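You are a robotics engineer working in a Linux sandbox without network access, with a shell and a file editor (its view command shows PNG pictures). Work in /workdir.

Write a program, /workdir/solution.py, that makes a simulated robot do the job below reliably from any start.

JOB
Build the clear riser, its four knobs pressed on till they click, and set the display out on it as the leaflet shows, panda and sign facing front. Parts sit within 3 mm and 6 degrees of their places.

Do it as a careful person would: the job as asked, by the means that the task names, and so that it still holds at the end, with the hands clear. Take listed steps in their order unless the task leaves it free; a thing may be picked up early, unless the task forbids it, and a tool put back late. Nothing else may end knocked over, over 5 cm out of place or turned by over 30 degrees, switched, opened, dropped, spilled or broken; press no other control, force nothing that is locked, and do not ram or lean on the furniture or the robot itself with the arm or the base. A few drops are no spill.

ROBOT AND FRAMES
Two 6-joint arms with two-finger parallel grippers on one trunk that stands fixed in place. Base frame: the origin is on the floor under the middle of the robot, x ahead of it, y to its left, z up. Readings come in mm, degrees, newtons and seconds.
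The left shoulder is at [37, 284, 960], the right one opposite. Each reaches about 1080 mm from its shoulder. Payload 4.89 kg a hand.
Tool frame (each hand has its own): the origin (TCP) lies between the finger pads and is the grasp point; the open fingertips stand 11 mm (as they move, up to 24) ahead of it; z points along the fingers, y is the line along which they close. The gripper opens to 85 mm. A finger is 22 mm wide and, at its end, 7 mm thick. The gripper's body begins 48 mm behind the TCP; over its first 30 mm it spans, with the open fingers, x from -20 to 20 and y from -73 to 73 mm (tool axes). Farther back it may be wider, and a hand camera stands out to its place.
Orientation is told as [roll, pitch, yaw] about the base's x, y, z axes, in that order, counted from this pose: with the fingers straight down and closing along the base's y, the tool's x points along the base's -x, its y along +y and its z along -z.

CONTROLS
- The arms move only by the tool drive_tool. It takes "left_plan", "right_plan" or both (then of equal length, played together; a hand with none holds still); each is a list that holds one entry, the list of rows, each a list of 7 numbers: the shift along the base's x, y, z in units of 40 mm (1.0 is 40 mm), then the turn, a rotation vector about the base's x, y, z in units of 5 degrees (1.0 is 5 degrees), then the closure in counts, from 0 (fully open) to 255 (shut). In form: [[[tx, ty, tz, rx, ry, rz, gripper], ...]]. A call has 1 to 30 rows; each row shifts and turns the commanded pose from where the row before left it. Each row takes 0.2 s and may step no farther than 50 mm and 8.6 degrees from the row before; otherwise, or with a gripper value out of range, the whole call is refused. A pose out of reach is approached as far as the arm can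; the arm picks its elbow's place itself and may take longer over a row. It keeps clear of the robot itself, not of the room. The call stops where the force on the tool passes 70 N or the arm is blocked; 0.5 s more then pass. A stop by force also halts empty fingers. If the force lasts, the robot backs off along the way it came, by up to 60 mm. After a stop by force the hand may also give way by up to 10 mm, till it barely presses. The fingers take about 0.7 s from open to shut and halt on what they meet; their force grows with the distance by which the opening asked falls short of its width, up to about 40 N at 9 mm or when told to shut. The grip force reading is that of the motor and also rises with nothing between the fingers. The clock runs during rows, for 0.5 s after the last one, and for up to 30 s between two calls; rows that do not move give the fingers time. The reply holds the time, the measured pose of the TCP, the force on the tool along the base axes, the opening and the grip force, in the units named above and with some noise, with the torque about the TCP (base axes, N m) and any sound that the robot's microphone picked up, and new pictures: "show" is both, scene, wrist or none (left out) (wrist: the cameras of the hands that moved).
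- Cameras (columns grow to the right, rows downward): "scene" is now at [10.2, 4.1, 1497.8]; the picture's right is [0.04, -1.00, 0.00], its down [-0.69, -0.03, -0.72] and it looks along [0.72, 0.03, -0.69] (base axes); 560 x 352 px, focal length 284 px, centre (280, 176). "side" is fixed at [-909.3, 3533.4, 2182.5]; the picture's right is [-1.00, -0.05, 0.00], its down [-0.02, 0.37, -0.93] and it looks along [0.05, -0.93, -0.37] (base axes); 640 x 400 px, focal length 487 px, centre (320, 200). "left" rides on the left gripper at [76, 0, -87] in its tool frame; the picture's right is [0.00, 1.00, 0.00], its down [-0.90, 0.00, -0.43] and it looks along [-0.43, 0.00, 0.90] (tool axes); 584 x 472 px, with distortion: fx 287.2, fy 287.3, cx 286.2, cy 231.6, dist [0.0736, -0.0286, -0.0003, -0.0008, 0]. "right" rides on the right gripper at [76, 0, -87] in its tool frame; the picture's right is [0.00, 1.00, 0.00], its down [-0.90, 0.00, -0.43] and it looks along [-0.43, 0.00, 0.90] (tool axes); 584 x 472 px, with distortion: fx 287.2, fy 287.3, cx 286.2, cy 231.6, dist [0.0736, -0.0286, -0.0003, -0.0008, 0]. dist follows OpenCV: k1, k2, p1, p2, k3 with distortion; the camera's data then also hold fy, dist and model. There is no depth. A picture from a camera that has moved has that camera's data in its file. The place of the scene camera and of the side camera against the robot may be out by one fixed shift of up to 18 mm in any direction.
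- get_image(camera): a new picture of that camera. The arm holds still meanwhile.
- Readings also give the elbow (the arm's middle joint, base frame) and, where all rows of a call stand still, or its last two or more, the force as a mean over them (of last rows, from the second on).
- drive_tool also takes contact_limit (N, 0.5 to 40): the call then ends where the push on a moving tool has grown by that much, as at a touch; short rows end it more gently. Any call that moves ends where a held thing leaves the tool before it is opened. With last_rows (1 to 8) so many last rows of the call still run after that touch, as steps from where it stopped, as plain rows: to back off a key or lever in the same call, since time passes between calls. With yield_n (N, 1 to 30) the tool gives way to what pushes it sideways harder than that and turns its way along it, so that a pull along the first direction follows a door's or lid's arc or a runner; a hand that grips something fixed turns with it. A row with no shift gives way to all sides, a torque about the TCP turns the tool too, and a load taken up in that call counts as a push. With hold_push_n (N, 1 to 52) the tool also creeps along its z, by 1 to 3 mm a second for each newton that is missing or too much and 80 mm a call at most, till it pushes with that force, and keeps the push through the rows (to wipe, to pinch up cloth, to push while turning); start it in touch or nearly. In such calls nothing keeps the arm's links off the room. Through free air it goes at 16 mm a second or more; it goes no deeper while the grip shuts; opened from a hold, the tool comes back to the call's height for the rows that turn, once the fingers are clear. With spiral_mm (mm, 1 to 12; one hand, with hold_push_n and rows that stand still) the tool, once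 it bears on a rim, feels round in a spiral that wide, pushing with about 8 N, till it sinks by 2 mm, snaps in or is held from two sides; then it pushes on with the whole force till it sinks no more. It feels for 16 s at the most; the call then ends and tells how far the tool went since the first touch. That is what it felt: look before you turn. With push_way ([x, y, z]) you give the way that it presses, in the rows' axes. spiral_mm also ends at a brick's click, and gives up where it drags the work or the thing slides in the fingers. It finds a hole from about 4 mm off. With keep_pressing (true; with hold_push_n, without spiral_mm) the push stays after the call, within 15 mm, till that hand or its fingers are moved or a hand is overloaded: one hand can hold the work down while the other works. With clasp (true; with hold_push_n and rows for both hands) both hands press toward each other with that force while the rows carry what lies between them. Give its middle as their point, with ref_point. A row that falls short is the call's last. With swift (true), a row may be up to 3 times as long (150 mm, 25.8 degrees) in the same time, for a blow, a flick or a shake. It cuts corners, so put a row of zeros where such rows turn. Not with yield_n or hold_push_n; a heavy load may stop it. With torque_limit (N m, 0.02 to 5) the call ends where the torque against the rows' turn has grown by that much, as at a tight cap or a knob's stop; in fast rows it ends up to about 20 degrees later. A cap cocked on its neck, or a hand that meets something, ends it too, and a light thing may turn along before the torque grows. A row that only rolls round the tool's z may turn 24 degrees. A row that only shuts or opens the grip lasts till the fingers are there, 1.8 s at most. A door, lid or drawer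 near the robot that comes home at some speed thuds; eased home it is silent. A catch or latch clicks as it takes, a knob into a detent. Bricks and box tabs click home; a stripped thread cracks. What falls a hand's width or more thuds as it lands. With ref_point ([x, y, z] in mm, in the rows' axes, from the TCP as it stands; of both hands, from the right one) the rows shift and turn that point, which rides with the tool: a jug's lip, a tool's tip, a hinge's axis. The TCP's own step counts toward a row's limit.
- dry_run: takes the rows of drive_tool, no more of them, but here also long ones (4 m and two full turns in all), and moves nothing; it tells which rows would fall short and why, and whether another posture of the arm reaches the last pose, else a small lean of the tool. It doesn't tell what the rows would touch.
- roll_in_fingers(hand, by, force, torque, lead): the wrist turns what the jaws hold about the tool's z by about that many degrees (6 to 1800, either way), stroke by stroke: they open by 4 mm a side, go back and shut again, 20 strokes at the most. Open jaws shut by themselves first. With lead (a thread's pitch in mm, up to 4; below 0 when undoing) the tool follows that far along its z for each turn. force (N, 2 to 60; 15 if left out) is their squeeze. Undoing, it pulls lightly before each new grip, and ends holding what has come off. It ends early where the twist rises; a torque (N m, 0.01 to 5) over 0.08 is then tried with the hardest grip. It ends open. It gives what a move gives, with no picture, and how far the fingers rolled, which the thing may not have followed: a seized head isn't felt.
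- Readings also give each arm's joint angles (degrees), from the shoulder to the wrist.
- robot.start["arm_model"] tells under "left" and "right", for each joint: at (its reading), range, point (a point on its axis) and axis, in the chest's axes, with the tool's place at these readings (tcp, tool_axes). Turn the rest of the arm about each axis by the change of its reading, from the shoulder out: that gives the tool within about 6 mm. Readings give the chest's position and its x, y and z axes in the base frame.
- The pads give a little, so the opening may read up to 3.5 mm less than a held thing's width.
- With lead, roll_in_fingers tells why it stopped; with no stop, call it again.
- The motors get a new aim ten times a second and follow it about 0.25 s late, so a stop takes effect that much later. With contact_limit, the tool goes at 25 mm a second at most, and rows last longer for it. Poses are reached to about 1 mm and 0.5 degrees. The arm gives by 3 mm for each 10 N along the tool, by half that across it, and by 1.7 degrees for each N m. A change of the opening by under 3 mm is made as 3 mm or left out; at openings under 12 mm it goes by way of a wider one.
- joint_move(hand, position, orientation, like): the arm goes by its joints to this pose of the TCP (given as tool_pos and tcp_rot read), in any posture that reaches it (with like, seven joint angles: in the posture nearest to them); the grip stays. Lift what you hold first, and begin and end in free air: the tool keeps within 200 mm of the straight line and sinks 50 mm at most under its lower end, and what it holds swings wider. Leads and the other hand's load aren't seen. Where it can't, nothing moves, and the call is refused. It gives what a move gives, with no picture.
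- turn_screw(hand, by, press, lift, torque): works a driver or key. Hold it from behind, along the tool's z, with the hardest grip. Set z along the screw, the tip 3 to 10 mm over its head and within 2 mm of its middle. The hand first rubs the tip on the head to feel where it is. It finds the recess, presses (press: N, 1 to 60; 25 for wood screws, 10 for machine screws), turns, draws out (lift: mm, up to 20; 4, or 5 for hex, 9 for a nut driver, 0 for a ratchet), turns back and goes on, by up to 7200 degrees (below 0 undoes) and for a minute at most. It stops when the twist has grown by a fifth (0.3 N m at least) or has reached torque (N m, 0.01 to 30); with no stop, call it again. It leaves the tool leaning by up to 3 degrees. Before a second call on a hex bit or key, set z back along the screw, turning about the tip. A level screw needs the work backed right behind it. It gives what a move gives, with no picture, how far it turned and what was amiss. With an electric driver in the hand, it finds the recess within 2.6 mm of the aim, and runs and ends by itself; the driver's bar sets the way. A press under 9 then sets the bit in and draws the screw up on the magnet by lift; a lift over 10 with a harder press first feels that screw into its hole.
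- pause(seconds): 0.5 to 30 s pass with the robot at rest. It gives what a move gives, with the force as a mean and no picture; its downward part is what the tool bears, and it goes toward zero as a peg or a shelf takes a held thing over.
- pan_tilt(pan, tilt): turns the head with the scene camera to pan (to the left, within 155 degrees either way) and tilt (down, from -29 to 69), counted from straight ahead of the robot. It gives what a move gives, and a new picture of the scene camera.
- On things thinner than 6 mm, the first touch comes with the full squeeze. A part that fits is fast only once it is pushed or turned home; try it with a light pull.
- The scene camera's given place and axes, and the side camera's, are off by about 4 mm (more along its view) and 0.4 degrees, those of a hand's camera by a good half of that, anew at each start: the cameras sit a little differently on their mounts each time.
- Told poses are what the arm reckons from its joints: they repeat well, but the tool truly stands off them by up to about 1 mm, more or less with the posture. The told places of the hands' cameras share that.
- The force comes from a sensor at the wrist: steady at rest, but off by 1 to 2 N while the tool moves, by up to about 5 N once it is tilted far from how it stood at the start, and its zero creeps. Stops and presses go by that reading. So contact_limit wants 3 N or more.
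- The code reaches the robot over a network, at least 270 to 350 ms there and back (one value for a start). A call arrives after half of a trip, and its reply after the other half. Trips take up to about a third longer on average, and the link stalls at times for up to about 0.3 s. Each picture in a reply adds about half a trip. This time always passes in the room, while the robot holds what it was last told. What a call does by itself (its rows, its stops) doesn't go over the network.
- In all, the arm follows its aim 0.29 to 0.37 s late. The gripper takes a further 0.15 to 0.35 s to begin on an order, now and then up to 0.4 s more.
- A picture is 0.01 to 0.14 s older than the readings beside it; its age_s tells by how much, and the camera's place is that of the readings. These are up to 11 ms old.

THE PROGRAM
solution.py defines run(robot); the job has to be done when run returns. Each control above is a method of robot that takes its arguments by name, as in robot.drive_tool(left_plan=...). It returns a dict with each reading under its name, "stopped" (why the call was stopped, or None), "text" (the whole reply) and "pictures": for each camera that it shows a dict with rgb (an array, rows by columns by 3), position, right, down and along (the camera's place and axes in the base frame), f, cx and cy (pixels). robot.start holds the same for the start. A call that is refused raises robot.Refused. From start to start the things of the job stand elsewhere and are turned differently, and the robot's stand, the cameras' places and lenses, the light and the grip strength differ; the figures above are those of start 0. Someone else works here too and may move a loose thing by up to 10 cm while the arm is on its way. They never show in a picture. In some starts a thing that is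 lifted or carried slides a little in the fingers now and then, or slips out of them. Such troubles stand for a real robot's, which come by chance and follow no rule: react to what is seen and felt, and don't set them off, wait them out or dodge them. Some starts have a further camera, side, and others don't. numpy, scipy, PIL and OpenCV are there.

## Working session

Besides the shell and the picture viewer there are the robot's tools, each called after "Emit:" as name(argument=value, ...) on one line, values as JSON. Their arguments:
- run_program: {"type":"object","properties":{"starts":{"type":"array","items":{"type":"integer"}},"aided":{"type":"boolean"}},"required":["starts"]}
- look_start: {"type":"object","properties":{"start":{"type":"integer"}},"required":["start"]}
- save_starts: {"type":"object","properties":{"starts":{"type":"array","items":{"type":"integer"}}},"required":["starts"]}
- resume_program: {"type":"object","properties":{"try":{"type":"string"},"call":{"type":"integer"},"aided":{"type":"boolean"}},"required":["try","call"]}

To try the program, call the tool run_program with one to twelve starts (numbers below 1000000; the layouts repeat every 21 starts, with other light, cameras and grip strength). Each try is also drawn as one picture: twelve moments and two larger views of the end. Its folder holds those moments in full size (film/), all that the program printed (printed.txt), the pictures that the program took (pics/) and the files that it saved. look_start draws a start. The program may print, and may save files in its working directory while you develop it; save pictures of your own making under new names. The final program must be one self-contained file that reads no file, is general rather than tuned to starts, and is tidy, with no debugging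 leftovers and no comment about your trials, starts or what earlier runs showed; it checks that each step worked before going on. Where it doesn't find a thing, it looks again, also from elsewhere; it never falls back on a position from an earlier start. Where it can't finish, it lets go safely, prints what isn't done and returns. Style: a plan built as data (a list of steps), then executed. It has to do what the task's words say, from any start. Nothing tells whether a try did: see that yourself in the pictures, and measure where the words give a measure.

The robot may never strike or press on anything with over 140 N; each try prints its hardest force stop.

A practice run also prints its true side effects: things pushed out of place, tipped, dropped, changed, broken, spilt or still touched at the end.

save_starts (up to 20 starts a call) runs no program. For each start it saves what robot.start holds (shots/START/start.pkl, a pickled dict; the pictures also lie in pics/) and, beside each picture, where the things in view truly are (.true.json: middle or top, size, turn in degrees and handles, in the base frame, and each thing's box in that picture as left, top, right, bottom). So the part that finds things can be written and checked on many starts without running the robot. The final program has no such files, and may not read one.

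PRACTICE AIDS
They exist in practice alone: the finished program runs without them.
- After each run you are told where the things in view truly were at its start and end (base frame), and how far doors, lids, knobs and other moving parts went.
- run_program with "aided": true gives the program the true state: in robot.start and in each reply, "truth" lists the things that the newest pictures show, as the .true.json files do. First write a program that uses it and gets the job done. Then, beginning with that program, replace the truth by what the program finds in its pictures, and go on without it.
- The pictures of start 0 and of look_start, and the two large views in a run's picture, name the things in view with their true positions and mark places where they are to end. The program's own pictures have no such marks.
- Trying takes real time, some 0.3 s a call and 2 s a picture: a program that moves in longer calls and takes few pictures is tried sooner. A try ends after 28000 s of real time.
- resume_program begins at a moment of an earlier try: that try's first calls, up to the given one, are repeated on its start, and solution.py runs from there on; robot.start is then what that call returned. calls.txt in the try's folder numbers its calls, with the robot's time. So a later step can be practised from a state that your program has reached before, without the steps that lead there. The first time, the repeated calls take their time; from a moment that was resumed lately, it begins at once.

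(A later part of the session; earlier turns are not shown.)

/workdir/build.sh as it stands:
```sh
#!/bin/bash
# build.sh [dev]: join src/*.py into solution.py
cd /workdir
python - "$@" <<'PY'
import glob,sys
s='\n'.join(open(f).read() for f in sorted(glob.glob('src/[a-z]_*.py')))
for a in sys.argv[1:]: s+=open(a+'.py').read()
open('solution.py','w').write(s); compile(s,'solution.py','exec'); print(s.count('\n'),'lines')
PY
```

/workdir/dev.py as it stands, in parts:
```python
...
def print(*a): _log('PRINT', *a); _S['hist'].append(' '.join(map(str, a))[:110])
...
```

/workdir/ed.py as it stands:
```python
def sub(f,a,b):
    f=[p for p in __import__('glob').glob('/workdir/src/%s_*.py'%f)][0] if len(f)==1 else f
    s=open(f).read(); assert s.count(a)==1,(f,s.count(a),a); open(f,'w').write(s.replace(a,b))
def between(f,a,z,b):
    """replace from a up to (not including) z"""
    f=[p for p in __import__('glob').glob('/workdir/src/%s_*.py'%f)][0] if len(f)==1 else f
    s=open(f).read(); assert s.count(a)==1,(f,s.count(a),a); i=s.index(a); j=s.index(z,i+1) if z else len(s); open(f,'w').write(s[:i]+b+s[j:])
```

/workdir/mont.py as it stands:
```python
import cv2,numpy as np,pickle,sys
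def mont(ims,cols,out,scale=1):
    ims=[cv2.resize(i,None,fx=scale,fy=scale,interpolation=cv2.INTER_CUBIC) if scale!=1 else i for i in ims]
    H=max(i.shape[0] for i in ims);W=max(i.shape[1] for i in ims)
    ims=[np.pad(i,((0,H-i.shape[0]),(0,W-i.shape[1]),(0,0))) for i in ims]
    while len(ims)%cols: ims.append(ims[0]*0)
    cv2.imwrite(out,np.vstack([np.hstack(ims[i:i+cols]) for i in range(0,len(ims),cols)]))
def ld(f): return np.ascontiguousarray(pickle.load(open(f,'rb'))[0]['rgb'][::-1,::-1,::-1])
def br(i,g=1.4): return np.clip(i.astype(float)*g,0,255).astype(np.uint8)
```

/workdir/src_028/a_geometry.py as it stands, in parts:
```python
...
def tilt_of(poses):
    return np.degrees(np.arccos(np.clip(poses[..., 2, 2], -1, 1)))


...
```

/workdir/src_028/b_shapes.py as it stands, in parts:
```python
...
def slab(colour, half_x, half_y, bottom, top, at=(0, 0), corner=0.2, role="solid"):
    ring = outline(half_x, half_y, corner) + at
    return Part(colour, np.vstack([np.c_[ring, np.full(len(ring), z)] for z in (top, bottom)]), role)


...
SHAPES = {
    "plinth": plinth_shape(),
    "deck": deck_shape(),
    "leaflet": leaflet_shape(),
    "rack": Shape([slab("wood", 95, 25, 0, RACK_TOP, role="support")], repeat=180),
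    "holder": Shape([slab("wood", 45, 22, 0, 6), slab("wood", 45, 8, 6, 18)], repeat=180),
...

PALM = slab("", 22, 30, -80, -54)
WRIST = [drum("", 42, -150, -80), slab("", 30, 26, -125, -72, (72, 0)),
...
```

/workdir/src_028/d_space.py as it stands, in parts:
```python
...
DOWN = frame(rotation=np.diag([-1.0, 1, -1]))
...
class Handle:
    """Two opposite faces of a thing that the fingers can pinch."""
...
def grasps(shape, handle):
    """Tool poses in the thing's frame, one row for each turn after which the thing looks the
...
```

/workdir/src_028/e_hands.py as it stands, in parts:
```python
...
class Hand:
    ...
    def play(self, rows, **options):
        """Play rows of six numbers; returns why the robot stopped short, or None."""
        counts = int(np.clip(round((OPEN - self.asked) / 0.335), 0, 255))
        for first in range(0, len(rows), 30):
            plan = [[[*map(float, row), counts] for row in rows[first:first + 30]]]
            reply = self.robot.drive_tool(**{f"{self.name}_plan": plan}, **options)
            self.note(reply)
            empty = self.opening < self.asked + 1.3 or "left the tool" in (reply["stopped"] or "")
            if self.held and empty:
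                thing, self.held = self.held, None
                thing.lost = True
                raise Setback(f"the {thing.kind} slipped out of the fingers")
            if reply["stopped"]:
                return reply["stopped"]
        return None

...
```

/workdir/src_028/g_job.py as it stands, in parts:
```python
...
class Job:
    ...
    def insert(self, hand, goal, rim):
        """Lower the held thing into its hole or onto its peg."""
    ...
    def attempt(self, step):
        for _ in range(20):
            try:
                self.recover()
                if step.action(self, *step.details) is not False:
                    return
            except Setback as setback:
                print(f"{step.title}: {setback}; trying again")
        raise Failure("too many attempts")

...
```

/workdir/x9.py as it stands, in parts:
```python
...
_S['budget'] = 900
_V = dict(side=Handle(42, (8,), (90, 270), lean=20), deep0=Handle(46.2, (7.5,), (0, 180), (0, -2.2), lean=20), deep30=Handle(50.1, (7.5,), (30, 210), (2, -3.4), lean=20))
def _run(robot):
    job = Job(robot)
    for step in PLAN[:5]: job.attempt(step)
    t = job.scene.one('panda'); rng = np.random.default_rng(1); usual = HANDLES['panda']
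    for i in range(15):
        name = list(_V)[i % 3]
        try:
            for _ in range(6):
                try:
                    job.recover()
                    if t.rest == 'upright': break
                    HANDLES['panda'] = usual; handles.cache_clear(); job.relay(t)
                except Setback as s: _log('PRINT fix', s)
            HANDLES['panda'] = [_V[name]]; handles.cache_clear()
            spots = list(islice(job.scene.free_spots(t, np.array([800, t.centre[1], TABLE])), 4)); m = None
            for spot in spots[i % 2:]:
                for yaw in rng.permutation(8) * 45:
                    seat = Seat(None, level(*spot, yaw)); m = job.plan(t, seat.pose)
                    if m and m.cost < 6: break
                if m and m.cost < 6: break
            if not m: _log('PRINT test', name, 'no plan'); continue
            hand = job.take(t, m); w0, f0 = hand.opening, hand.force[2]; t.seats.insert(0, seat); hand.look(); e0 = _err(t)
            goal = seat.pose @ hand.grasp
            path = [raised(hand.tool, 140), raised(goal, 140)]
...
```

```bash
cd /workdir && for s in 85 86 65 79; do echo == $s; grep -B2 "PRINT test" runs/030_start$s/log.txt >/dev/null; awk '/ plan panda/{p=$0} /contact_limit.: 6/{c=$0; getline n; print substr(p,index(p,"c"),60); print "   " substr(c,index(c,"->"),90); print "   " substr(n,index(n,"->"),70)}' runs/030_start$s/log.txt | head -27; done
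```

```text
== 85
c5.1 w42 o57 | lean 15 roll -160 spare 332 | lean 15 roll -9
   -> [673.3, -205.4, 772.8] F [-0.1, 0.5, 0.1] w 57.4 0.0 
   -> [673.3, -205.3, 773.0] F [-0.7, 0.7, 0.6] w 45.9 36.5 
c2.0 w46 o61 | lean 0 roll 108 spare 280 | lean 0 roll -58 s
   -> [672.9, -205.2, 771.5] F [-1.0, -0.5, 4.9] w 61.1 0.1 
   -> [673.0, -205.6, 772.7] F [1.0, -0.5, 7.1] w 41.5 21.6 
c2.5 w50 o65 | lean 5 roll 80 spare 282 | lean 5 roll -85 sp
   -> [670.2, -207.2, 772.8] F [-0.7, -0.1, 0.7] w 65.1 0.1 stopped in row 18: TOUCH
   -> [631.5, -133.5, 982.6] F [-0.1, -0.6, -0.1] w 85.2 0.0 
c4.8 w42 o57 | lean 15 roll 16 spare 216 | lean 15 roll 118 
   -> [674.9, -205.6, 772.6] F [0.1, -0.9, 0.6] w 57.4 0.0 
   -> [674.9, -205.7, 772.8] F [0.2, -1.1, 1.1] w 45.9 35.7 
c3.2 w46 o61 | lean 5 roll -73 spare 291 | lean 5 roll 38 sp
   -> [672.1, -204.5, 772.9] F [-0.4, -0.5, 0.9] w 61.1 0.0 stopped in row 19: TOUCH
   -> [632.0, -132.5, 982.6] F [-0.4, -1.0, 0.3] w 85.2 0.1 
c1.1 w50 o65 | lean 0 roll 79 spare 282 | lean 0 roll 1 spar
   -> [670.5, -206.3, 771.9] F [-0.8, -0.6, 0.7] w 65.1 0.0 stopped in row 19: TOUCH
   -> [632.3, -132.8, 983.0] F [0.2, -0.5, 0.1] w 85.2 0.0 
c5.6 w42 o57 | lean 15 roll 16 spare 216 | lean 15 roll 77 s
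   -> [675.0, -205.2, 772.8] F [-0.5, -0.8, 0.7] w 57.4 0.0 
   -> [675.1, -205.1, 773.2] F [-0.4, -0.6, 1.0] w 45.6 35.6 
c2.8 w46 o61 | lean 0 roll -71 spare 280 | lean 0 roll 32 sp
   -> [671.9, -204.7, 771.9] F [-0.8, -0.1, 1.3] w 61.1 0.0 stopped in row 19: TOUCH
   -> [631.9, -132.8, 982.9] F [-0.7, -0.1, 0.0] w 85.2 0.1 
c3.3 w50 o65 | lean 5 roll 77 spare 282 | lean 5 roll -37 sp
   -> [669.7, -206.3, 772.8] F [-0.5, -0.5, 1.4] w 65.1 0.1 stopped in row 19: TOUCH
   -> [632.4, -132.4, 982.9] F [-0.2, -0.2, -0.1] w 85.2 0.0 
== 86
c2.7 w42 o57 | lean 15 roll 109 spare 191 | lean 15 roll 38 
   -> [821.8, -324.2, 771.6] F [-0.2, -1.8, 0.7] w 57.4 0.0 
   -> [821.8, -324.2, 771.7] F [-0.3, -2.1, 1.0] w 47.1 41.2 
c1.5 w46 o61 | lean 0 roll 24 spare 156 | lean 0 roll 111 sp
   -> [823.7, -320.5, 771.5] F [0.3, -1.2, 4.5] w 61.1 0.2 
   -> [824.1, -321.4, 772.2] F [-1.8, -0.4, 7.6] w 41.2 39.5 
c3.0 w50 o65 | lean 10 roll -6 spare 197 | lean 10 roll 105 
   -> [825.2, -313.8, 773.2] F [0.2, -0.8, 1.1] w 65.1 0.1 stopped in row 18: TOUCH
   -> [784.0, -244.7, 983.4] F [-0.1, -0.3, 0.4] w 85.2 0.1 
c5.2 w42 o57 | lean 15 roll -61 spare 115 | lean 15 roll -47
   -> [825.4, -317.2, 772.5] F [0.4, 0.8, 0.8] w 57.4 0.0 
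   -> [825.4, -317.2, 772.7] F [0.5, 0.9, 1.2] w 45.9 41.2 
c2.3 w46 o61 | lean 10 roll 23 spare 114 | lean 10 roll 39 s
   -> [827.7, -315.4, 773.0] F [-0.2, -0.2, 0.9] w 61.1 0.1 stopped in row 18: TOUCH
   -> [827.9, -315.5, 774.0] F [-0.4, -0.2, 3.2] w 41.9 40.4 
c4.4 w50 o65 | lean 10 roll -6 spare 108 | lean 10 roll 9 sp
   -> [826.7, -311.8, 772.7] F [-0.6, 0.8, 1.9] w 65.1 0.0 stopped in row 18: TOUCH
   -> [783.1, -243.3, 983.1] F [0.1, 0.0, 0.4] w 85.2 0.0 
c4.3 w42 o57 | lean 15 roll -62 spare 115 | lean 15 roll 82 
   -> [827.1, -314.5, 772.6] F [-0.1, 0.4, 1.0] w 57.4 0.1 
   -> [827.0, -314.3, 772.9] F [-0.5, 1.3, 1.2] w 45.6 41.3 
c2.5 w46 o61 | lean 5 roll 24 spare 170 | lean 5 roll 40 spa
   -> [827.9, -315.0, 772.7] F [-0.4, 0.3, 1.4] w 61.1 0.2 stopped in row 18: TOUCH
   -> [784.6, -243.5, 983.0] F [0.0, 0.0, 0.3] w 85.2 0.1 
c4.3 w50 o65 | lean 5 roll -7 spare 175 | lean 5 roll 147 sp
   -> [827.0, -313.1, 772.6] F [0.5, -0.7, 1.6] w 65.1 0.0 stopped in row 18: TOUCH
   -> [784.9, -244.3, 982.4] F [0.4, -0.3, 0.5] w 85.2 0.1 
== 65
c2.7 w42 o57 | lean 15 roll 110 spare 193 | lean 15 roll 38 
   -> [821.1, -323.5, 772.6] F [-0.3, 0.0, 0.1] w 57.1 0.1 
   -> [821.1, -323.5, 772.9] F [0.1, -0.2, 0.8] w 45.6 35.6 
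c2.1 w46 o61 | lean 0 roll 24 spare 157 | lean 0 roll 129 sp
   -> [822.4, -320.6, 771.1] F [0.5, -0.5, 0.7] w 61.2 0.1 stopped in row 18: TOUCH
   -> [822.5, -320.8, 772.3] F [0.3, -0.9, 2.2] w 41.1 35.0 
c3.0 w50 o65 | lean 10 roll -6 spare 201 | lean 10 roll 105 
   -> [821.8, -316.5, 772.6] F [0.6, -0.4, 0.5] w 65.3 0.0 stopped in row 18: TOUCH
   -> [821.8, -316.5, 772.9] F [0.2, -0.7, 0.6] w 49.3 33.5 
c2.4 w42 o57 | lean 15 roll 37 spare 86 | lean 15 roll -63 s
   -> [850.3, -329.9, 771.9] F [0.1, 0.2, 0.1] w 56.4 0.0 
   -> [850.3, -330.0, 772.4] F [-0.2, -0.9, 1.4] w 45.9 36.2 
c2.1 w46 o61 | lean 0 roll 132 spare 131 | lean 0 roll 42 sp
   -> [851.0, -330.6, 771.3] F [0.5, -1.1, 1.2] w 61.2 0.0 stopped in row 19: TOUCH
   -> [850.8, -330.4, 772.2] F [0.3, -0.7, 2.7] w 41.1 35.1 
c1.6 w50 o65 | lean 5 roll -80 spare 135 | lean 5 roll -10 s
   -> [854.1, -330.7, 772.1] F [0.5, -0.8, 1.0] w 65.3 0.1 stopped in row 20: TOUCH
   -> [807.9, -256.4, 982.6] F [0.7, -0.2, -0.5] w 85.3 0.1 
c4.0 w42 o57 | lean 15 roll -136 spare 170 | lean 15 roll -8
   -> [849.1, -329.8, 772.5] F [0.7, -1.2, 0.1] w 57.1 0.0 
   -> [849.0, -329.7, 772.8] F [0.6, -0.4, 0.5] w 45.6 36.3 
c4.1 w46 o61 | lean 10 roll 130 spare 164 | lean 10 roll 20 
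   -> [851.3, -332.9, 772.8] F [-0.6, 0.2, 3.4] w 61.2 0.1 
   -> [851.5, -333.0, 773.5] F [0.7, 0.7, 3.9] w 42.2 35.9 
c1.4 w50 o65 | lean 0 roll -80 spare 126 | lean 0 roll -33 s
   -> [855.8, -331.8, 771.2] F [-0.3, -0.5, 1.0] w 65.3 0.0 stopped in row 20: TOUCH
   -> [810.1, -258.2, 982.4] F [1.1, -0.4, -0.9] w 85.3 0.0 
== 79
c1.8 w42 o57 | lean 15 roll -7 spare 38 | lean 15 roll 23 sp
   -> [878.9, -474.5, 772.7] F [-0.3, -1.3, -1.2] w 57.2 0.0 
   -> [878.9, -474.5, 772.9] F [0.1, -1.4, -0.5] w 45.6 30.6 
c3.2 w46 o61 | lean 5 roll 80 spare 109 | lean 5 roll -57 sp
   -> [876.1, -474.6, 772.7] F [-0.1, 0.1, 1.1] w 61.2 0.0 stopped in row 18: TOUCH
   -> [835.4, -401.4, 982.7] F [-0.6, -0.2, 0.1] w 85.1 0.1 
c2.4 w50 o65 | lean 5 roll 53 spare 121 | lean 5 roll -96 sp
   -> [874.2, -475.6, 772.3] F [0.1, -0.1, 1.3] w 65.2 0.1 stopped in row 19: TOUCH
   -> [835.6, -401.5, 983.0] F [-0.5, -0.4, -0.1] w 85.1 0.1 
c3.6 w42 o57 | lean 15 roll -7 spare 37 | lean 15 roll 118 s
   -> [878.9, -474.2, 772.6] F [0.1, -0.9, -1.3] w 57.2 0.0 
   -> [879.0, -474.2, 772.9] F [-0.4, -0.9, -1.0] w 45.6 29.9 
c4.9 w46 o61 | lean 10 roll -102 spare 108 | lean 10 roll 28
   -> [875.3, -473.7, 773.3] F [-0.4, -0.1, 0.7] w 61.2 0.2 stopped in row 18: TOUCH
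   -> [875.4, -473.7, 773.8] F [0.7, 0.2, 2.6] w 42.0 24.2 
c0.9 w50 o65 | lean 0 roll 54 spare 113 | lean 0 roll 1 spar
   -> [871.8, -474.6, 771.5] F [-0.2, 0.4, 0.2] w 65.2 0.0 stopped in row 20: TOUCH
   -> [833.5, -400.1, 982.9] F [0.2, -0.3, -0.8] w 85.1 0.1 
c4.9 w42 o57 | lean 15 roll -5 spare 39 | lean 15 roll -103 
   -> [877.7, -472.2, 772.8] F [-0.1, -1.3, -1.4] w 57.2 0.1 
   -> [877.7, -472.1, 773.2] F [0.1, -0.5, -0.7] w 45.6 29.1 
c4.2 w46 o61 | lean 10 roll 81 spare 113 | lean 10 roll -101
   -> [873.5, -472.5, 772.9] F [-1.6, 0.5, 5.3] w 61.2 0.0 
   -> [874.2, -472.7, 773.3] F [0.6, -1.1, 5.6] w 42.4 30.1 
c2.7 w50 o65 | lean 5 roll 54 spare 104 | lean 5 roll -47 sp
   -> [871.2, -472.9, 772.4] F [-0.2, 0.4, 1.0] w 64.8 0.1 stopped in row 19: TOUCH
   -> [833.4, -398.1, 982.7] F [-0.4, -0.5, 0.0] w 84.7 0.1 
```

```bash
cd /workdir && python - <<'E'
from ed import *
sub('b','PALM = slab("", 22, 30, -80, -54)','PALM = slab("", 22, 30, -80, -49)')
sub('x9.py',"_V = dict(side=Handle(42, (8,), (90, 270), lean=20), deep0=Handle(46.2, (7.5,), (0, 180), (0, -2.2), lean=20), deep30=Handle(50.1, (7.5,), (30, 210), (2, -3.4), lean=20))",
"_V = dict(side=Handle(42.5, (23,), (90, 270), lean=10), deep30=Handle(49.5, (10.5,), (30, 210), (2, -3.4), lean=20))")
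sub('x9.py',"name = list(_V)[i % 3]","name = list(_V)[i % 2]")
sub('x9.py',"for spot in spots[i % 2:]:","for spot in spots[i // 2 % 2:]:")
sub('x9.py',"range(15)","range(20)")
E
./build.sh dev x9; python - <<'E'
import sys; sys.path.insert(0,'/workdir')
from tv import *
for h in (Handle(42.5, (23,), (90, 270), lean=10),Handle(49.5, (10.5,), (30, 210), (2, -3.4), lean=20)):
    G,c=grasps(SHAPES['panda'],h); print(np.round(tilt_of(G[0]@DOWN)))
E
```

```text
2154 lines
[10.  5.  0.  5. 10. 10.  5.  0.  5. 10.]
[20. 15. 10.  5.  0.  5. 10. 15. 20. 20. 15. 10.  5.  0.  5. 10. 15. 20.]
```

Emit:
run_program(starts=[85,86,65,79], aided=true)

```text
start 85: the program ran to its end; ended at 998 s after 375 calls; force stops 0; side effects: none; picture: runs/031_start85/film.png
truly, at the start (base frame, mm): riser plinth middle [876.0, 27.0, 756.0], turned -90.0 degrees; riser post middle [939.0, 475.0, 801.0], turned -90.0 degrees; riser post middle [939.0, 427.0, 801.0], turned -90.0 degrees; riser post middle [938.0, 379.0, 801.0], turned -90.0 degrees; riser post middle [938.0, 331.0, 801.0], turned -90.0 degrees; clear riser deck middle [689.0, 26.0, 755.0], turned -93.0 degrees; small cocoa tub middle [920.0, -256.0, 784.0], turned -78.0 degrees; small cocoa tub middle [816.0, -359.0, 784.0], turned 62.0 degrees; panda ornament middle [674.0, -206.0, 780.0], turned -101.0 degrees; oblong sweet dish middle [816.0, -251.0, 750.0], turned -90.0 degrees; foil truffle middle [627.0, -301.0, 750.0], turned -73.0 degrees; foil truffle middle [983.0, -298.0, 750.0], turned -39.0 degrees; foil truffle middle [723.0, -460.0, 750.0], turned -142.0 degrees; roast sample tin middle [747.0, 532.0, 771.0], turned -28.0 degrees; roast sample tin middle [765.0, 286.0,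 771.0], turned 31.0 degrees; roast sample tin middle [848.0, 566.0, 771.0], turned 125.0 degrees
truly, at the end (base frame, mm): riser plinth middle [876.0, 27.0, 756.0], turned -90.0 degrees; riser post middle [939.0, 475.0, 801.0], turned -90.0 degrees; riser post middle [939.0, 427.0, 801.0], turned -90.0 degrees; riser post middle [938.0, 379.0, 801.0], turned -90.0 degrees; riser post middle [938.0, 331.0, 801.0], turned -90.0 degrees; clear riser deck middle [689.0, 26.0, 755.0], turned -93.0 degrees; small cocoa tub middle [920.0, -256.0, 784.0], turned -78.0 degrees; small cocoa tub middle [816.0, -359.0, 784.0], turned 62.0 degrees; panda ornament middle [811.0, -484.0, 780.0], turned 13.0 degrees; oblong sweet dish middle [816.0, -251.0, 750.0], turned -90.0 degrees; foil truffle middle [627.0, -301.0, 750.0], turned -73.0 degrees; foil truffle middle [983.0, -298.0, 750.0], turned -39.0 degrees; foil truffle middle [723.0, -460.0, 750.0], turned -142.0 degrees; roast sample tin middle [747.0, 532.0, 771.0], turned -28.0 degrees; roast sample tin middle [765.0, 286.0, 771.0], turned 31.0 degrees; roast sample tin middle [848.0, 566.0, 771.0], turned 125.0 degrees
-1 setbacks; []

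start 86: the program ran to its end; ended at 744 s after 305 calls; force stops 0; side effects: none; picture: runs/031_start86/film.png
truly, at the start (base frame, mm): riser plinth middle [886.0, -51.0, 756.0], turned -95.0 degrees; riser post middle [924.0, 331.0, 801.0], turned -86.0 degrees; riser post middle [927.0, 283.0, 801.0], turned -86.0 degrees; riser post middle [930.0, 235.0, 801.0], turned -86.0 degrees; riser post middle [933.0, 187.0, 801.0], turned -86.0 degrees; clear riser deck middle [684.0, -63.0, 755.0], turned -95.0 degrees; small cocoa tub middle [868.0, -457.0, 784.0], turned 138.0 degrees; small cocoa tub middle [1133.0, -289.0, 784.0], turned 85.0 degrees; panda ornament middle [822.0, -323.0, 780.0], turned 153.0 degrees; oblong sweet dish middle [1026.0, -314.0, 750.0], turned 87.0 degrees; foil truffle middle [662.0, -339.0, 750.0], turned 154.0 degrees; foil truffle middle [755.0, -348.0, 750.0], turned -39.0 degrees; roast sample tin middle [681.0, 217.0, 771.0], turned -125.0 degrees; roast sample tin middle [940.0, 420.0, 771.0], turned 119.0 degrees; roast sample tin middle [774.0, 209.0, 771.0], turned 160.0 degrees; cocoa sign middle [716.0, -433.0, 776.0], turned -103.0 degrees
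truly, at the end (base frame, mm): riser plinth middle [886.0, -51.0, 756.0], turned -95.0 degrees; riser post middle [924.0, 331.0, 801.0], turned -86.0 degrees; riser post middle [927.0, 283.0, 801.0], turned -86.0 degrees; riser post middle [930.0, 235.0, 801.0], turned -86.0 degrees; riser post middle [933.0, 187.0, 801.0], turned -86.0 degrees; clear riser deck middle [684.0, -63.0, 755.0], turned -95.0 degrees; small cocoa tub middle [868.0, -457.0, 784.0], turned 138.0 degrees; small cocoa tub middle [1133.0, -289.0, 784.0], turned 85.0 degrees; panda ornament middle [763.0, -787.0, 673.0], turned -165.0 degrees; oblong sweet dish middle [1026.0, -314.0, 750.0], turned 87.0 degrees; foil truffle middle [866.0, -547.0, 750.0], turned -105.0 degrees; foil truffle middle [662.0, -339.0, 750.0], turned 154.0 degrees; foil truffle middle [755.0, -348.0, 750.0], turned -39.0 degrees; roast sample tin middle [681.0, 217.0, 771.0], turned -125.0 degrees; roast sample tin middle [940.0, 420.0, 771.0], turned 119.0 degrees; roast sample tin middle [774.0, 209.0, 771.0], turned 160.0 degrees
-1 setbacks; []

start 65: the program ran to its end; ended at 803 s after 329 calls; force stops 0; side effects: none; picture: runs/031_start65/film.png
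truly, at the start (base frame, mm): riser plinth middle [886.0, -51.0, 756.0], turned -95.0 degrees; riser post middle [924.0, 331.0, 801.0], turned -86.0 degrees; riser post middle [927.0, 283.0, 801.0], turned -86.0 degrees; riser post middle [930.0, 235.0, 801.0], turned -86.0 degrees; riser post middle [933.0, 187.0, 801.0], turned -86.0 degrees; clear riser deck middle [684.0, -63.0, 755.0], turned -95.0 degrees; small cocoa tub middle [868.0, -457.0, 784.0], turned 138.0 degrees; small cocoa tub middle [1133.0, -289.0, 784.0], turned 85.0 degrees; panda ornament middle [822.0, -323.0, 780.0], turned 153.0 degrees; oblong sweet dish middle [1026.0, -314.0, 750.0], turned 87.0 degrees; foil truffle middle [866.0, -547.0, 750.0], turned -105.0 degrees; foil truffle middle [662.0, -339.0, 750.0], turned 154.0 degrees; foil truffle middle [755.0, -348.0, 750.0], turned -39.0 degrees; roast sample tin middle [681.0, 217.0, 771.0], turned -125.0 degrees; roast sample tin middle [940.0, 420.0, 771.0], turned 119.0 degrees; roast sample tin middle [774.0, 209.0, 771.0], turned 160.0 degrees
truly, at the end (base frame, mm): riser plinth middle [886.0, -51.0, 756.0], turned -95.0 degrees; riser post middle [924.0, 331.0, 801.0], turned -86.0 degrees; riser post middle [927.0, 283.0, 801.0], turned -86.0 degrees; riser post middle [930.0, 235.0, 801.0], turned -86.0 degrees; riser post middle [933.0, 187.0, 801.0], turned -86.0 degrees; clear riser deck middle [684.0, -63.0, 755.0], turned -95.0 degrees; small cocoa tub middle [868.0, -457.0, 784.0], turned 138.0 degrees; small cocoa tub middle [1133.0, -289.0, 784.0], turned 85.0 degrees; panda ornament middle [650.0, -571.0, 780.0], turned 0.0 degrees; oblong sweet dish middle [1026.0, -314.0, 750.0], turned 87.0 degrees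; foil truffle middle [866.0, -547.0, 750.0], turned -105.0 degrees; foil truffle middle [662.0, -339.0, 750.0], turned 154.0 degrees; foil truffle middle [755.0, -348.0, 750.0], turned -39.0 degrees; roast sample tin middle [734.0, 254.0, 771.0], turned -127.0 degrees; roast sample tin middle [940.0, 420.0, 771.0], turned 119.0 degrees; roast sample tin middle [774.0, 209.0, 771.0], turned 160.0 degrees
-1 setbacks; []

start 79: the program ran to its end; ended at 789 s after 321 calls; force stops 0; side effects: none; picture: runs/031_start79/film.png
truly, at the start (base frame, mm): riser plinth middle [998.0, -78.0, 756.0], turned 3.0 degrees; riser post middle [937.0, 489.0, 801.0], turned -101.0 degrees; riser post middle [928.0, 442.0, 801.0], turned -101.0 degrees; riser post middle [918.0, 395.0, 801.0], turned -101.0 degrees; riser post middle [909.0, 347.0, 801.0], turned -101.0 degrees; clear riser deck middle [682.0, 28.0, 755.0], turned -90.0 degrees; small cocoa tub middle [990.0, -247.0, 784.0], turned -21.0 degrees; small cocoa tub middle [774.0, -451.0, 784.0], turned -56.0 degrees; panda ornament middle [877.0, -475.0, 780.0], turned -95.0 degrees; oblong sweet dish middle [1001.0, -384.0, 750.0], turned 140.0 degrees; foil truffle middle [733.0, -341.0, 750.0], turned 19.0 degrees; foil truffle middle [851.0, -223.0, 750.0], turned 99.0 degrees; foil truffle middle [873.0, -291.0, 750.0], turned -133.0 degrees; roast sample tin middle [716.0, 413.0, 771.0], turned 134.0 degrees; roast sample tin middle [749.0, 311.0, 771.0], turned 110.0 degrees; roast sample tin middle [787.0, 120.0, 771.0], turned 122.0 degrees
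truly, at the end (base frame, mm): riser plinth middle [998.0, -78.0, 756.0], turned 3.0 degrees; riser post middle [937.0, 489.0, 801.0], turned -101.0 degrees; riser post middle [928.0, 442.0, 801.0], turned -101.0 degrees; riser post middle [918.0, 395.0, 801.0], turned -101.0 degrees; riser post middle [909.0, 347.0, 801.0], turned -101.0 degrees; clear riser deck middle [682.0, 28.0, 755.0], turned -90.0 degrees; small cocoa tub middle [990.0, -247.0, 784.0], turned -21.0 degrees; small cocoa tub middle [774.0, -451.0, 784.0], turned -56.0 degrees; panda ornament middle [650.0, -481.0, 780.0], turned 0.0 degrees; oblong sweet dish middle [1001.0, -384.0, 750.0], turned 140.0 degrees; foil truffle middle [733.0, -341.0, 750.0], turned 19.0 degrees; roast sample tin middle [716.0, 413.0, 771.0], turned 134.0 degrees; roast sample tin middle [749.0, 311.0, 771.0], turned 110.0 degrees; roast sample tin middle [787.0, 120.0, 771.0], turned 122.0 degrees; cocoa sign middle [794.0, -329.0, 776.0], turned -95.0 degrees; sign rest middle [794.0, -329.0, 749.0], turned -95.0 degrees
-1 setbacks; []
```

```bash
cd /workdir && for s in 85 86 65 79; do echo == $s; grep "PRINT" runs/031_start$s/log.txt | grep -v GRADE | sed 's/PRINT test//; s/err //g; s/  */ /g; s/| taken.*| carried/ c/; s/tilt [0-9.]*\//t/g; s/yaw /y/g; s/the fingers //' | cut -c1-130; done
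```

```text
== 85
 153.4 side w 43.1 43.1 Fz 1.0  c [ 0.8 -0.6 2. ] y-0.1 t1 | put [ 1. -1. -0.5] y-1.0 t0
 189.9 deep30 w 49.3 40.0 Fz 0.9  c [-5. -1.2 10.1] y-10.8 t7 | put [-3. -1. -0.5] y-9.0 t0
 220.0 side w 43.1 43.1 Fz 0.7  c [ 0.5 0.3 -0.6] y0.1 t1 | put [ 0. 0. -0.5] y0.0 t0
 252.4 deep30 w 48.7 48.7 Fz 1.2  c [-0.1 -0.1 -0.8] y-0.2 t1 | put [-1. 0. -0.5] y0.0 t0
 282.1 side w 43.1 43.1 Fz 0.7  c [-0.3 0.2 -0.6] y-0.1 t0 | put [ 0. 0. -0.5] y-1.0 t0
 312.6 deep30 w 49.3 48.4 Fz 0.7  c [ 0.9 -0.3 -0.3] y-0.8 t2 | put [ 1. -1. -0.5] y-2.0 t0
 331.8 side the panda slipped out of the fingers
 559.2 deep30 w 49.3 49.3 Fz 0.5  c [ 0.1 0.2 -0.7] y-0.0 t1 | put [ 0. 0. -0.5] y0.0 t0
 593.0 side w 43.1 43.1 Fz 0.7  c [ 0.3 0.4 -0.4] y-0.2 t0 | put [ 0. 1. -0.5] y-1.0 t0
 629.8 deep30 w 48.7 48.7 Fz 0.7  c [ 0.2 -0. -0. ] y0.2 t0 | put [-1. 0. -0.5] y0.0 t0
 659.5 side w 43.1 43.1 Fz 1.0  c [ 0.2 -0.3 -0.4] y-0.3 t1 | put [ 1. 0. -0.5] y-1.0 t0
 695.2 deep30 w 48.7 48.7 Fz 1.2  c [ 0.1 1.2 -0.6] y0.3 t2 | put [ 0. 1. -0.5] y0.0 t0
 731.0 side w 43.1 43.1 Fz 0.7  c [ 0.5 0.4 -0.2] y0.1 t0 | put [ 0. 0. -0.5] y-1.0 t0
 763.2 deep30 w 49.3 49.3 Fz 1.1  c [-0.6 -0.1 -0.6] y0.2 t0 | put [-1. 1. -0.5] y0.0 t0
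 799.0 side w 43.1 43.1 Fz 1.1  c [-0.2 0.1 -0.6] y-0.3 t0 | put [ 0. 1. -0.5] y0.0 t0
 835.2 deep30 w 48.7 48.7 Fz 0.7  c [-0. 0.4 0.3] y-0.0 t0 | put [ 0. 0. -0.5] y0.0 t0
 866.5 side w 43.1 43.1 Fz 0.8  c [ 0.3 0.3 -0.8] y0.0 t0 | put [-1. 0. -0.5] y-0.0 t0
 885.7 deep30 the panda slipped out of the fingers
 965.0 side w 43.1 43.1 Fz 0.6  c [ 0.1 0.4 -0.7] y-0.8 t1 | put [ 0. 1. -0.5] y-1.0 t0
 997.0 deep30 w 48.7 40.0 Fz 1.2  c [-1.8 4.1 11.3] y-15.8 t4 | put [-1. 4. -0.5] y-13.0 t0
== 86
 143.7 side w 43.1 43.1 Fz 1.7  c [ 0.7 0. -0.4] y-0.3 t1 | put [ 0. 0. -0.5] y0.0 t0
 177.7 deep30 w 48.7 48.7 Fz 0.6  c [ 0.4 1. -0.6] y-1.0 t0 | put [ 0. 1. -0.5] y-1.0 t0
 211.6 side w 43.1 43.1 Fz 0.7  c [ 0.5 -0.4 -0.2] y-0.1 t0 | put [-1. 0. -0.5] y0.0 t0
 242.6 deep30 w 48.7 48.7 Fz 0.5  c [ 0.7 -0.2 -0.6] y0.1 t0 | put [ 1. 0. -0.5] y0.0 t0
 270.6 side w 43.1 43.1 Fz 0.7  c [-0.4 0.1 -0.9] y0.2 t0 | put [ 0. 0. -0.5] y1.0 t0
 299.4 deep30 w 49.3 49.3 Fz 0.6  c [ 0.2 0.4 -0.3] y-0.2 t0 | put [ 1. 0. -0.5] y0.0 t0
 331.8 side w 43.1 43.1 Fz 1.6  c [ 0.4 0.2 -0. ] y0.9 t1 | put [ 1. 0. -0.5] y1.0 t0
 364.9 deep30 w 48.7 48.7 Fz 1.1  c [ 0.6 -0. 0.2] y-1.1 t1 | put [ 0. 0. -0.5] y-1.0 t0
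 397.2 side w 43.1 43.1 Fz 1.1  c [0.5 0.7 0.3] y-0.1 t1 | put [ 0. 1. -0.5] y0.0 t0
 432.5 deep30 w 48.7 48.7 Fz 0.8  c [ 0.5 -0.8 -0.1] y0.2 t0 | put [ 0. -1. -0.5] y-1.0 t0
 460.9 side w 43.1 43.1 Fz 1.1  c [ 0.4 -0.1 -0.4] y-0.2 t0 | put [ 1. 0. -0.5] y0.0 t0
 495.5 deep30 w 49.3 49.3 Fz 1.4  c [ 0.8 0.5 -0.5] y-0.0 t0 | put [ 1. 1. -0.5] y0.0 t0
 529.5 side w 43.1 43.1 Fz 0.5  c [ 0.7 0.6 -0.2] y-0.1 t0 | put [ 0. 1. -0.5] y0.0 t0
 559.9 deep30 the panda slipped out of the fingers
 742.9 side the panda is nowhere to be seen
== 65
 147.5 side w 43.2 43.2 Fz 0.5  c [ 0.5 0.5 -0.5] y-0.2 t1 | put [ 0. 1. -0.5] y0.0 t0
 184.3 deep30 w 49.3 49.0 Fz 0.4  c [-0.4 0.1 -0. ] y0.1 t0 | put [ 0. 0. -0.5] y0.0 t0
 213.3 side w 43.2 43.2 Fz 0.8  c [ 0.1 0.6 -0.9] y0.7 t0 | put [-1. 1. -0.5] y0.0 t0
 244.8 deep30 w 49.0 49.0 Fz 1.0  c [-0.1 0.4 -0. ] y-0.1 t1 | put [ 0. 0. -0.5] y0.0 t0
 272.6 side w 43.2 43.2 Fz 0.6  c [0.1 0.5 0.1] y-0.3 t0 | put [-1. 1. -0.5] y0.0 t0
 289.1 deep30 the panda slipped out of the fingers
 363.3 side w 43.2 43.2 Fz 0.4  c [-0.1 1.1 -0.8] y-0.8 t1 | put [ 0. 1. -0.5] y0.0 t0
 397.0 deep30 w 49.3 49.0 Fz 1.2  c [ 0.7 0.7 -0.4] y0.0 t1 | put [ 0. 0. -0.5] y0.0 t0
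 429.6 side w 43.2 43.2 Fz 0.4  c [ 0.1 0.2 -0.3] y0.3 t1 | put [ 0. 1. -0.5] y0.0 t0
 465.4 deep30 w 49.0 49.0 Fz 0.3  c [-0.9 0.6 -0.7] y-0.7 t0 | put [ 0. 1. -0.5] y-1.0 t0
 494.6 side w 43.2 43.2 Fz 0.3  c [-0.3 0.7 -1. ] y-0.1 t1 | put [ 0. 0. -0.5] y0.0 t0
 531.9 deep30 w 49.0 49.0 Fz 1.6  c [ 0.2 0. -0.5] y-0.7 t0 | put [-1. 1. -0.5] y0.0 t0
 564.3 side w 43.2 43.2 Fz 0.9  c [-0.3 0.6 -0.5] y-0.1 t0 | put [ 0. 0. -0.5] y0.0 t0
 601.9 deep30 w 49.0 49.0 Fz 0.4  c [ 0.3 -0.3 -0.5] y-0.1 t0 | put [ 0. 0. -0.5] y-1.0 t0
 636.4 side w 43.2 43.2 Fz -0.6  c [-0.2 0.4 -0.5] y0.0 t0 | put [ 0. 1. -0.5] y0.0 t0
 665.3 deep30 w 49.0 49.0 Fz 0.3  c [0.4 0.7 0.6] y-0.8 t0 | put [ 0. 1. -0.5] y0.0 t0
 696.1 side w 43.2 43.2 Fz 1.3  c [-0. 1.3 -0. ] y0.1 t0 | put [ 1. 1. -0.5] y6.0 t0
 729.0 deep30 w 49.3 49.3 Fz 0.9  c [-0.4 1.3 -0.9] y0.1 t0 | put [ 0. 1. -0.5] y-1.0 t0
 769.1 side w 43.2 43.2 Fz 0.9  c [ 0. 0.9 -0.4] y-0.1 t0 | put [-1. 1. -0.5] y0.0 t0
 801.5 deep30 w 49.0 49.0 Fz 0.4  c [ 0.6 0.6 -0.9] y0.0 t0 | put [ 0. 1. -0.5] y0.0 t0
== 79
 146.3 side w 43.1 43.1 Fz 1.1  c [ 0.1 0. -0.6] y0.2 t1 | put [ 0. 1. -0.5] y0.0 t0
 181.7 deep30 w 49.2 49.2 Fz 0.4  c [ 0.3 0.3 -0.6] y-0.3 t0 | put [ 0. 0. -0.5] y0.0 t0
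 216.6 side w 43.1 43.1 Fz 1.1  c [-0.7 0.6 -0.6] y0.1 t0 | put [-1. 1. -0.5] y-1.0 t0
 248.5 deep30 w 49.2 48.8 Fz 1.4  c [-0.9 0.5 -0.3] y-1.0 t0 | put [-1. 1. -0.5] y-1.0 t0
 279.3 side w 43.1 43.1 Fz 0.8  c [0.4 0.9 0.4] y-0.0 t1 | put [-1. 1. -0.5] y0.0 t0
 308.9 deep30 w 49.2 49.2 Fz 0.4  c [-0.7 0.9 -0.4] y-0.0 t1 | put [ 0. 0. -0.5] y0.0 t0
 342.1 side w 43.1 43.1 Fz 0.0  c [ 0. -0.1 -0.4] y-0.2 t0 | put [ 0. 0. -0.5] y0.0 t0
 376.2 deep30 w 48.8 48.8 Fz 0.6  c [-0.3 0.1 -0.4] y-0.1 t1 | put [-1. 0. -0.5] y0.0 t0
 409.2 side w 43.1 43.1 Fz 1.0  c [-0.2 0.1 -0.5] y-0.0 t1 | put [ 0. 0. -0.5] y-1.0 t0
 445.3 deep30 w 48.8 47.7 Fz 0.0  c [0.7 0.7 0.3] y-4.1 t4 | put [ 0. 1. -0.5] y-5.0 t0
 476.9 side w 43.1 43.1 Fz 0.5  c [ 0.1 0.3 -0.5] y-0.0 t0 | put [ 0. 0. -0.5] y0.0 t0
 514.9 deep30 w 49.2 49.2 Fz 0.2  c [-0. -0.2 -0.6] y0.1 t1 | put [ 0. 0. -0.5] y-1.0 t0
 548.1 side w 43.1 43.1 Fz 0.9  c [ 0.1 0.1 -0.6] y-0.0 t0 | put [ 0. 0. -0.5] y0.0 t0
 580.0 deep30 w 48.8 48.1 Fz 0.6  c [0.2 1.1 0.3] y-2.3 t3 | put [-1. 1. -0.5] y-4.0 t0
 615.1 side w 43.1 43.1 Fz 0.4  c [-0.1 0.1 -0.3] y-4.9 t1 | put [ 0. 0. -0.5] y-5.0 t0
 650.9 deep30 w 48.8 48.8 Fz 1.1  c [ 0. 1. -0.1] y-0.0 t1 | put [ 0. 1. -0.5] y-1.0 t0
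 681.5 side w 43.1 43.1 Fz 0.8  c [-0.3 0.8 -0.2] y-0.0 t4 | put [ 0. 1. -0.5] y-1.0 t0
 715.3 deep30 w 48.8 48.8 Fz 0.2  c [-0.3 0.6 -0.5] y0.1 t1 | put [ 0. 1. -0.5] y1.0 t0
 755.6 side w 43.1 43.1 Fz 0.6  c [ 0.7 0.1 -0.1] y-0.1 t0 | put [-1. 0. -0.5] y0.0 t0
 788.1 deep30 w 49.2 49.2 Fz 0.5  c [ 0.1 0.5 -0.1] y-0.1 t0 | put [ 0. 1. -0.5] y0.0 t0
```

```bash
cd /workdir && python - <<'E'
from ed import *
between('d','    "panda": [Handle','    "truffle"','''    "panda": [Handle(49, (10.5,), (30, 210), (2, -3.4), lean=30),       # across a leg and its back
              Handle(49, (10.5,), (150, 330), (-2, -3.4), lean=30), Handle(43, (23, 34), (90, 270))],
''')
E
./build.sh dev; cat tv.py | head -50; sed -n '/slipped out/,$p' runs/029_start86/log.txt | tail -42 | cut -c1-200
```

```text
2120 lines
"""offline helpers"""
import glob,pickle,time,sys
for _f in sorted(glob.glob('/workdir/src/[a-z]_*.py')): exec(compile(open(_f).read(),_f,'exec'))
from mont import mont,br
np.set_printoptions(precision=1,suppress=True,linewidth=190)
def toolof(r,h): return frame(r[h+'_tool_pos'],Rotation.from_euler('xyz',r[h+'_tcp_rot'],degrees=True).as_matrix()@np.diag([-1.,1,-1]))
def load(f,h,lens):
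    p,T,r=pickle.load(open(f,'rb'))
    if h+'_tool_pos' in r: v=View(p,lens,toolof(r,h),r[h+'_grip_width'])
    else:
        v=View(p,lens,None,85); v.tool=v.told@inverse(frame((76,0,-87),np.array([[0,1,0],[-.903,0,-.4295],[-.4295,0,.903]]).T))
    v.truth=T or []; v.hand=h; v.name=f; return v
def survey_views(d,pat='s[012]'):
    L={'left':Lens(),'right':Lens()}; V=[]
    for h in L:
        vs=[load(f,h,L[h]) for f in sorted(glob.glob(f'{d}/{pat}{h[0]}.pkl'))]; L[h].grey=balance(vs); V+=vs
    return V,L
def draw(v,things,g=1.3,k=1,hid=False):
    im=br(v.picture['rgb'][...,::-1],g).copy()
    if hid: m=v.hidden(); im[m&~(cv2.erode(m.astype(np.uint8),np.ones((3,3)))>0)]=(255,0,255)
    if k!=1: im=cv2.resize(im,None,fx=k,fy=k,interpolation=cv2.INTER_CUBIC)
    for t in things:
        P=contour(v,[t])[0]
        for u in ((v.project(P)+.5)*k-.5).round().astype(int):
            if 0<=u[0]<im.shape[1] and 0<=u[1]<im.shape[0]: im[u[1],u[0]]=(255,255,0)
    return im[::-1,::-1].copy()
def crop(v,t,size=200,g=1.4,things=None,kmax=5):
    uv=v.project(apply(t.pose,t.shape.points)); m=(uv.max(0)+uv.min(0))/2; k=min(kmax,(size-10)/(np.ptp(uv,axis=0).max()+10)); c=size/2
    im=br(cv2.warpAffine(v.picture['rgb'][...,::-1],np.array([[-k,0,c+k*m[0]],[0,-k,c+k*m[1]]]),(size,size),flags=cv2.INTER_CUBIC),g).copy()
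    for o in things or [t]:
        P=contour(v,[o])[0]
        for p in (c-k*(v.project(P)-m)).round().astype(int):
            if 0<=p.min() and p.max()<size: im[p[1],p[0]]=(255,255,0)
    return im
DIRS=sorted(glob.glob('/workdir/runs/005_start*')+glob.glob('/workdir/runs/007_start*'),key=lambda d:int(d.split('start')[1])%21)
class Shot:
    def __init__(s,f):
        d=pickle.load(open(f,'rb')); s.__dict__.update(d); s.name=f
        d['picture']['rgb']=cv2.imdecode(d['picture']['rgb'],1)
        s.view=View(d['picture'],Lens(d['error'],d['grey']),d['tool'],d['opening'])
        s.scene=Scene(); s.scene.sides=d['sides']
        T=[Thing(k,p,lost=l) for k,p,o,r,l,pl in d['things']]
        for t,e in zip(T,d['things']): t.attach(T[e[2]] if e[2] is not None else None); t.rim,t.measured=e[5][:2] if e[5] else (0,False)
        s.scene.things=s.things=T; s.held=T[d['held']] if d['held'] is not None else None
def shots(run,*nums): return [Shot(glob.glob(f'/workdir/runs/{run}/p{n:03d}_*.pkl')[0]) for n in nums]
def sheet(S,cols=3,out='v/a.png',k=1,marks=True,g=1.3):
    ims=[]
    for s in S:
        im=draw(s.view,[t for t in s.things if not t.lost] if marks else [],g=g,k=k); cv2.putText(im,s.name.split('runs/')[1][:-4],(4,14),0,.45,(0,255,255)); ims.append(im)
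    mont(ims,cols,out)
1296.8   #498 r 4 d [ 0.   0.  38.5] g 229  -> [834.1, -162.1, 921.7] F [0.3, -1.3, 0.1] w 8.1 0.1 
1296.8   look p123_check_r 
1296.8   confirm plinth True n 341 share 0.67 like 0.47 [806.1 -31.9 740. ] -90.4 err [0.  0.1 0. ] yaw -0.4 tilt 0.0/0
1296.8   confirm dish True n 106 share 0.79 like 0.98 [ 837.8 -136.   850. ] 89.5 err [ 0.8 -0.   0. ] yaw -0.5 tilt 0.0/0
1296.8 STEP set the panda on its mark call 499
1296.8   plan panda upright [ 823.5 -322.9  740. ] -> [838.4 -60.2 850. ] R c1.6 w42 o58 | lean 0 roll 53 spare 156 | lean 0 roll -44 spare 49 0.1s
1301.7   #500 r 12 d [ -10.6 -160.8  -52.9] g 83  -> [824.0, -323.2, 869.1] F [-0.4, 0.6, 1.3] w 57.4 0.1 
1301.7   look p124_take_r 
1301.7   confirm panda True n 198 share 0.71 like 0.76 [ 822.6 -323.6  740. ] 152.9 err [ 0.6 -0.6 -0.5] yaw -0.1 tilt 0.0/0
1303.6   #502 r 2 d [-1.4 -0.4  0. ] g 83  -> [822.1, -323.0, 868.8] F [-0.9, -0.4, 0.8] w 57.4 0.1 
1308.1   #503 r 18 d [  0.5  -0.6 -82.5] g 83 {'contact_limit': 6} -> [822.4, -323.1, 785.5] F [-0.6, 0.5, 1.1] w 57.4 0.0 
1310.4   #504 r 4 d [0. 0. 0.] g 164  -> [822.4, -323.2, 785.8] F [-0.6, 0.2, 1.6] w 41.9 41.5 
1313.1   #505 r 26 d [ 15.7 262.6 188.4] g 164  -> [824.1, -292.3, 924.2] F [-0.2, -0.6, 0.6] w 30.4 0.1 heard: thud | stopped in row 10: the held thing left the tool; the commanded pose is now the me
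1313.1 PRINT set the panda on its mark: the panda slipped out of the fingers; trying again
1315.9   #506 r 9 d [-41.7  72.4  77. ] g 0  -> [782.5, -220.0, 1001.6] F [0.1, -0.6, 1.2] w 85.2 0.0 
1315.9   look p125_lookouts_r 
1319.7   #508 r 12 d [-42.  -72.6 -58.1] g 0  -> [740.4, -292.9, 943.0] F [0.0, -0.6, 0.8] w 85.2 0.0 
1319.7   look p126_lookouts_r 
1323.5   #510 r 12 d [ 42.  -72.4   0.5] g 0  -> [782.5, -364.9, 943.4] F [-0.5, 0.0, 0.4] w 85.2 0.0 
1323.5   look p127_lookouts_r 
1323.5   discover panda True lying 315 like 0.68 [ 837.3 -250.6  766.7] -90.5 err [ 1.6 -0.3  0.5] yaw 0.5 tilt 99.0/99 2.9s
1333.8   #512 r 30 d [ 90.  164.2 -34.5] g 0  -> [871.8, -201.5, 909.5] F [0.4, 0.9, 0.8] w 85.2 0.1 
1333.8   look p128_examine_r 
1338.4   #514 r 16 d [-38.6  -6.2   2. ] g 0  -> [833.1, -207.4, 911.3] F [0.6, -1.0, 0.6] w 85.2 0.1 
1338.4   look p129_examine_r 
1343.1   #516 r 16 d [  0.1 -71.4 -14.4] g 0  -> [833.2, -279.2, 896.9] F [-0.4, -1.8, 0.5] w 85.2 0.0 
1343.1   look p130_examine_r 
1347.7   #518 r 16 d [ 70.  -12.  -33.1] g 0  -> [902.4, -291.3, 863.7] F [-0.7, -0.5, 0.6] w 85.2 0.2 
1347.7   look p131_examine_r 
1347.7   refine panda n 415 share 0.59 change [ 0.   1.  -6.4] [-13.5   0.6   0.7] err [ 1.4 -0.5 -0.3] yaw -0.3 tilt 99.9/99
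1347.7   refine panda n 231 share 0.34 change [-0.5 -0.3 -6.3] [-1.8  0.2  1.3] err [ 0.8 -0.6  1.7] yaw -12.2 tilt 106.2/99
1347.7   refine panda n 253 share 0.36 change [ 0.1  2.4 -4. ] [-6.3 -0.6 -0.5] err [ 1.8 -0.2  4.1] yaw -12.7 tilt 111.2/99
1347.7   refine panda n 252 share 0.36 change [ 0.6  1.7 -2.8] [ 1.   2.4 -1.9] err [1.7 0.  4.1] yaw -12.5 tilt 111.0/99
1347.7   refine panda n 359 share 0.52 change [ 0.  -1.4 -8.8] [ 0.2 -0.7  2.3] err [ 1.4 -0.6  0.2] yaw 2.9 tilt 100.1/99
1347.7   refine panda n 396 share 0.57 change [ 0.6 -0.6 -2.8] [4.2 8.9 0.6] err [ 1.4 -0.6  0. ] yaw 0.5 tilt 100.1/99
1347.7   refine panda n 397 share 0.57 change [ 0.4 -0.1 -0.3] [-2.  12.1  0.5] err [ 1.4 -0.5 -0.3] yaw 0.5 tilt 99.4/99
1347.7   refine panda n 414 share 0.59 change [ 0.4  0.3 -1.2] [-10.3   9.1   0.6] err [ 1.4 -0.5 -0.2] yaw -0.2 tilt 99.9/99
1347.7   identify panda True lying 315 [ 837.1 -250.6  766.7] -91.2 err [ 1.5 -0.7  0.5] yaw -0.2 tilt 99.0/99 5.2s
1383.4   #520 r 22 d [-272.4 -228.7  196.3] g 0  -> [630.8, -519.4, 1060.1] F [0.1, 0.1, 1.2] w 85.2 0.0 
1383.4 PRINT Stopped: there is no way to get at the panda. Not done: set the panda on its mark; lay truffle 1 in the dish; lay truffle 2 in the dish; lay truffle 3 in the dish; look the display over; 
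1383.4 END cpu 131 calls 520 pics 131
1383.4 PRINT GRADE knob unseen; knob unseen; knob unseen; knob unseen; sign unseen; BAD panda far y-1 t99; BAD truffle far y0 t0; BAD truffle far y0 t0; BAD truffle far y0 t0
```

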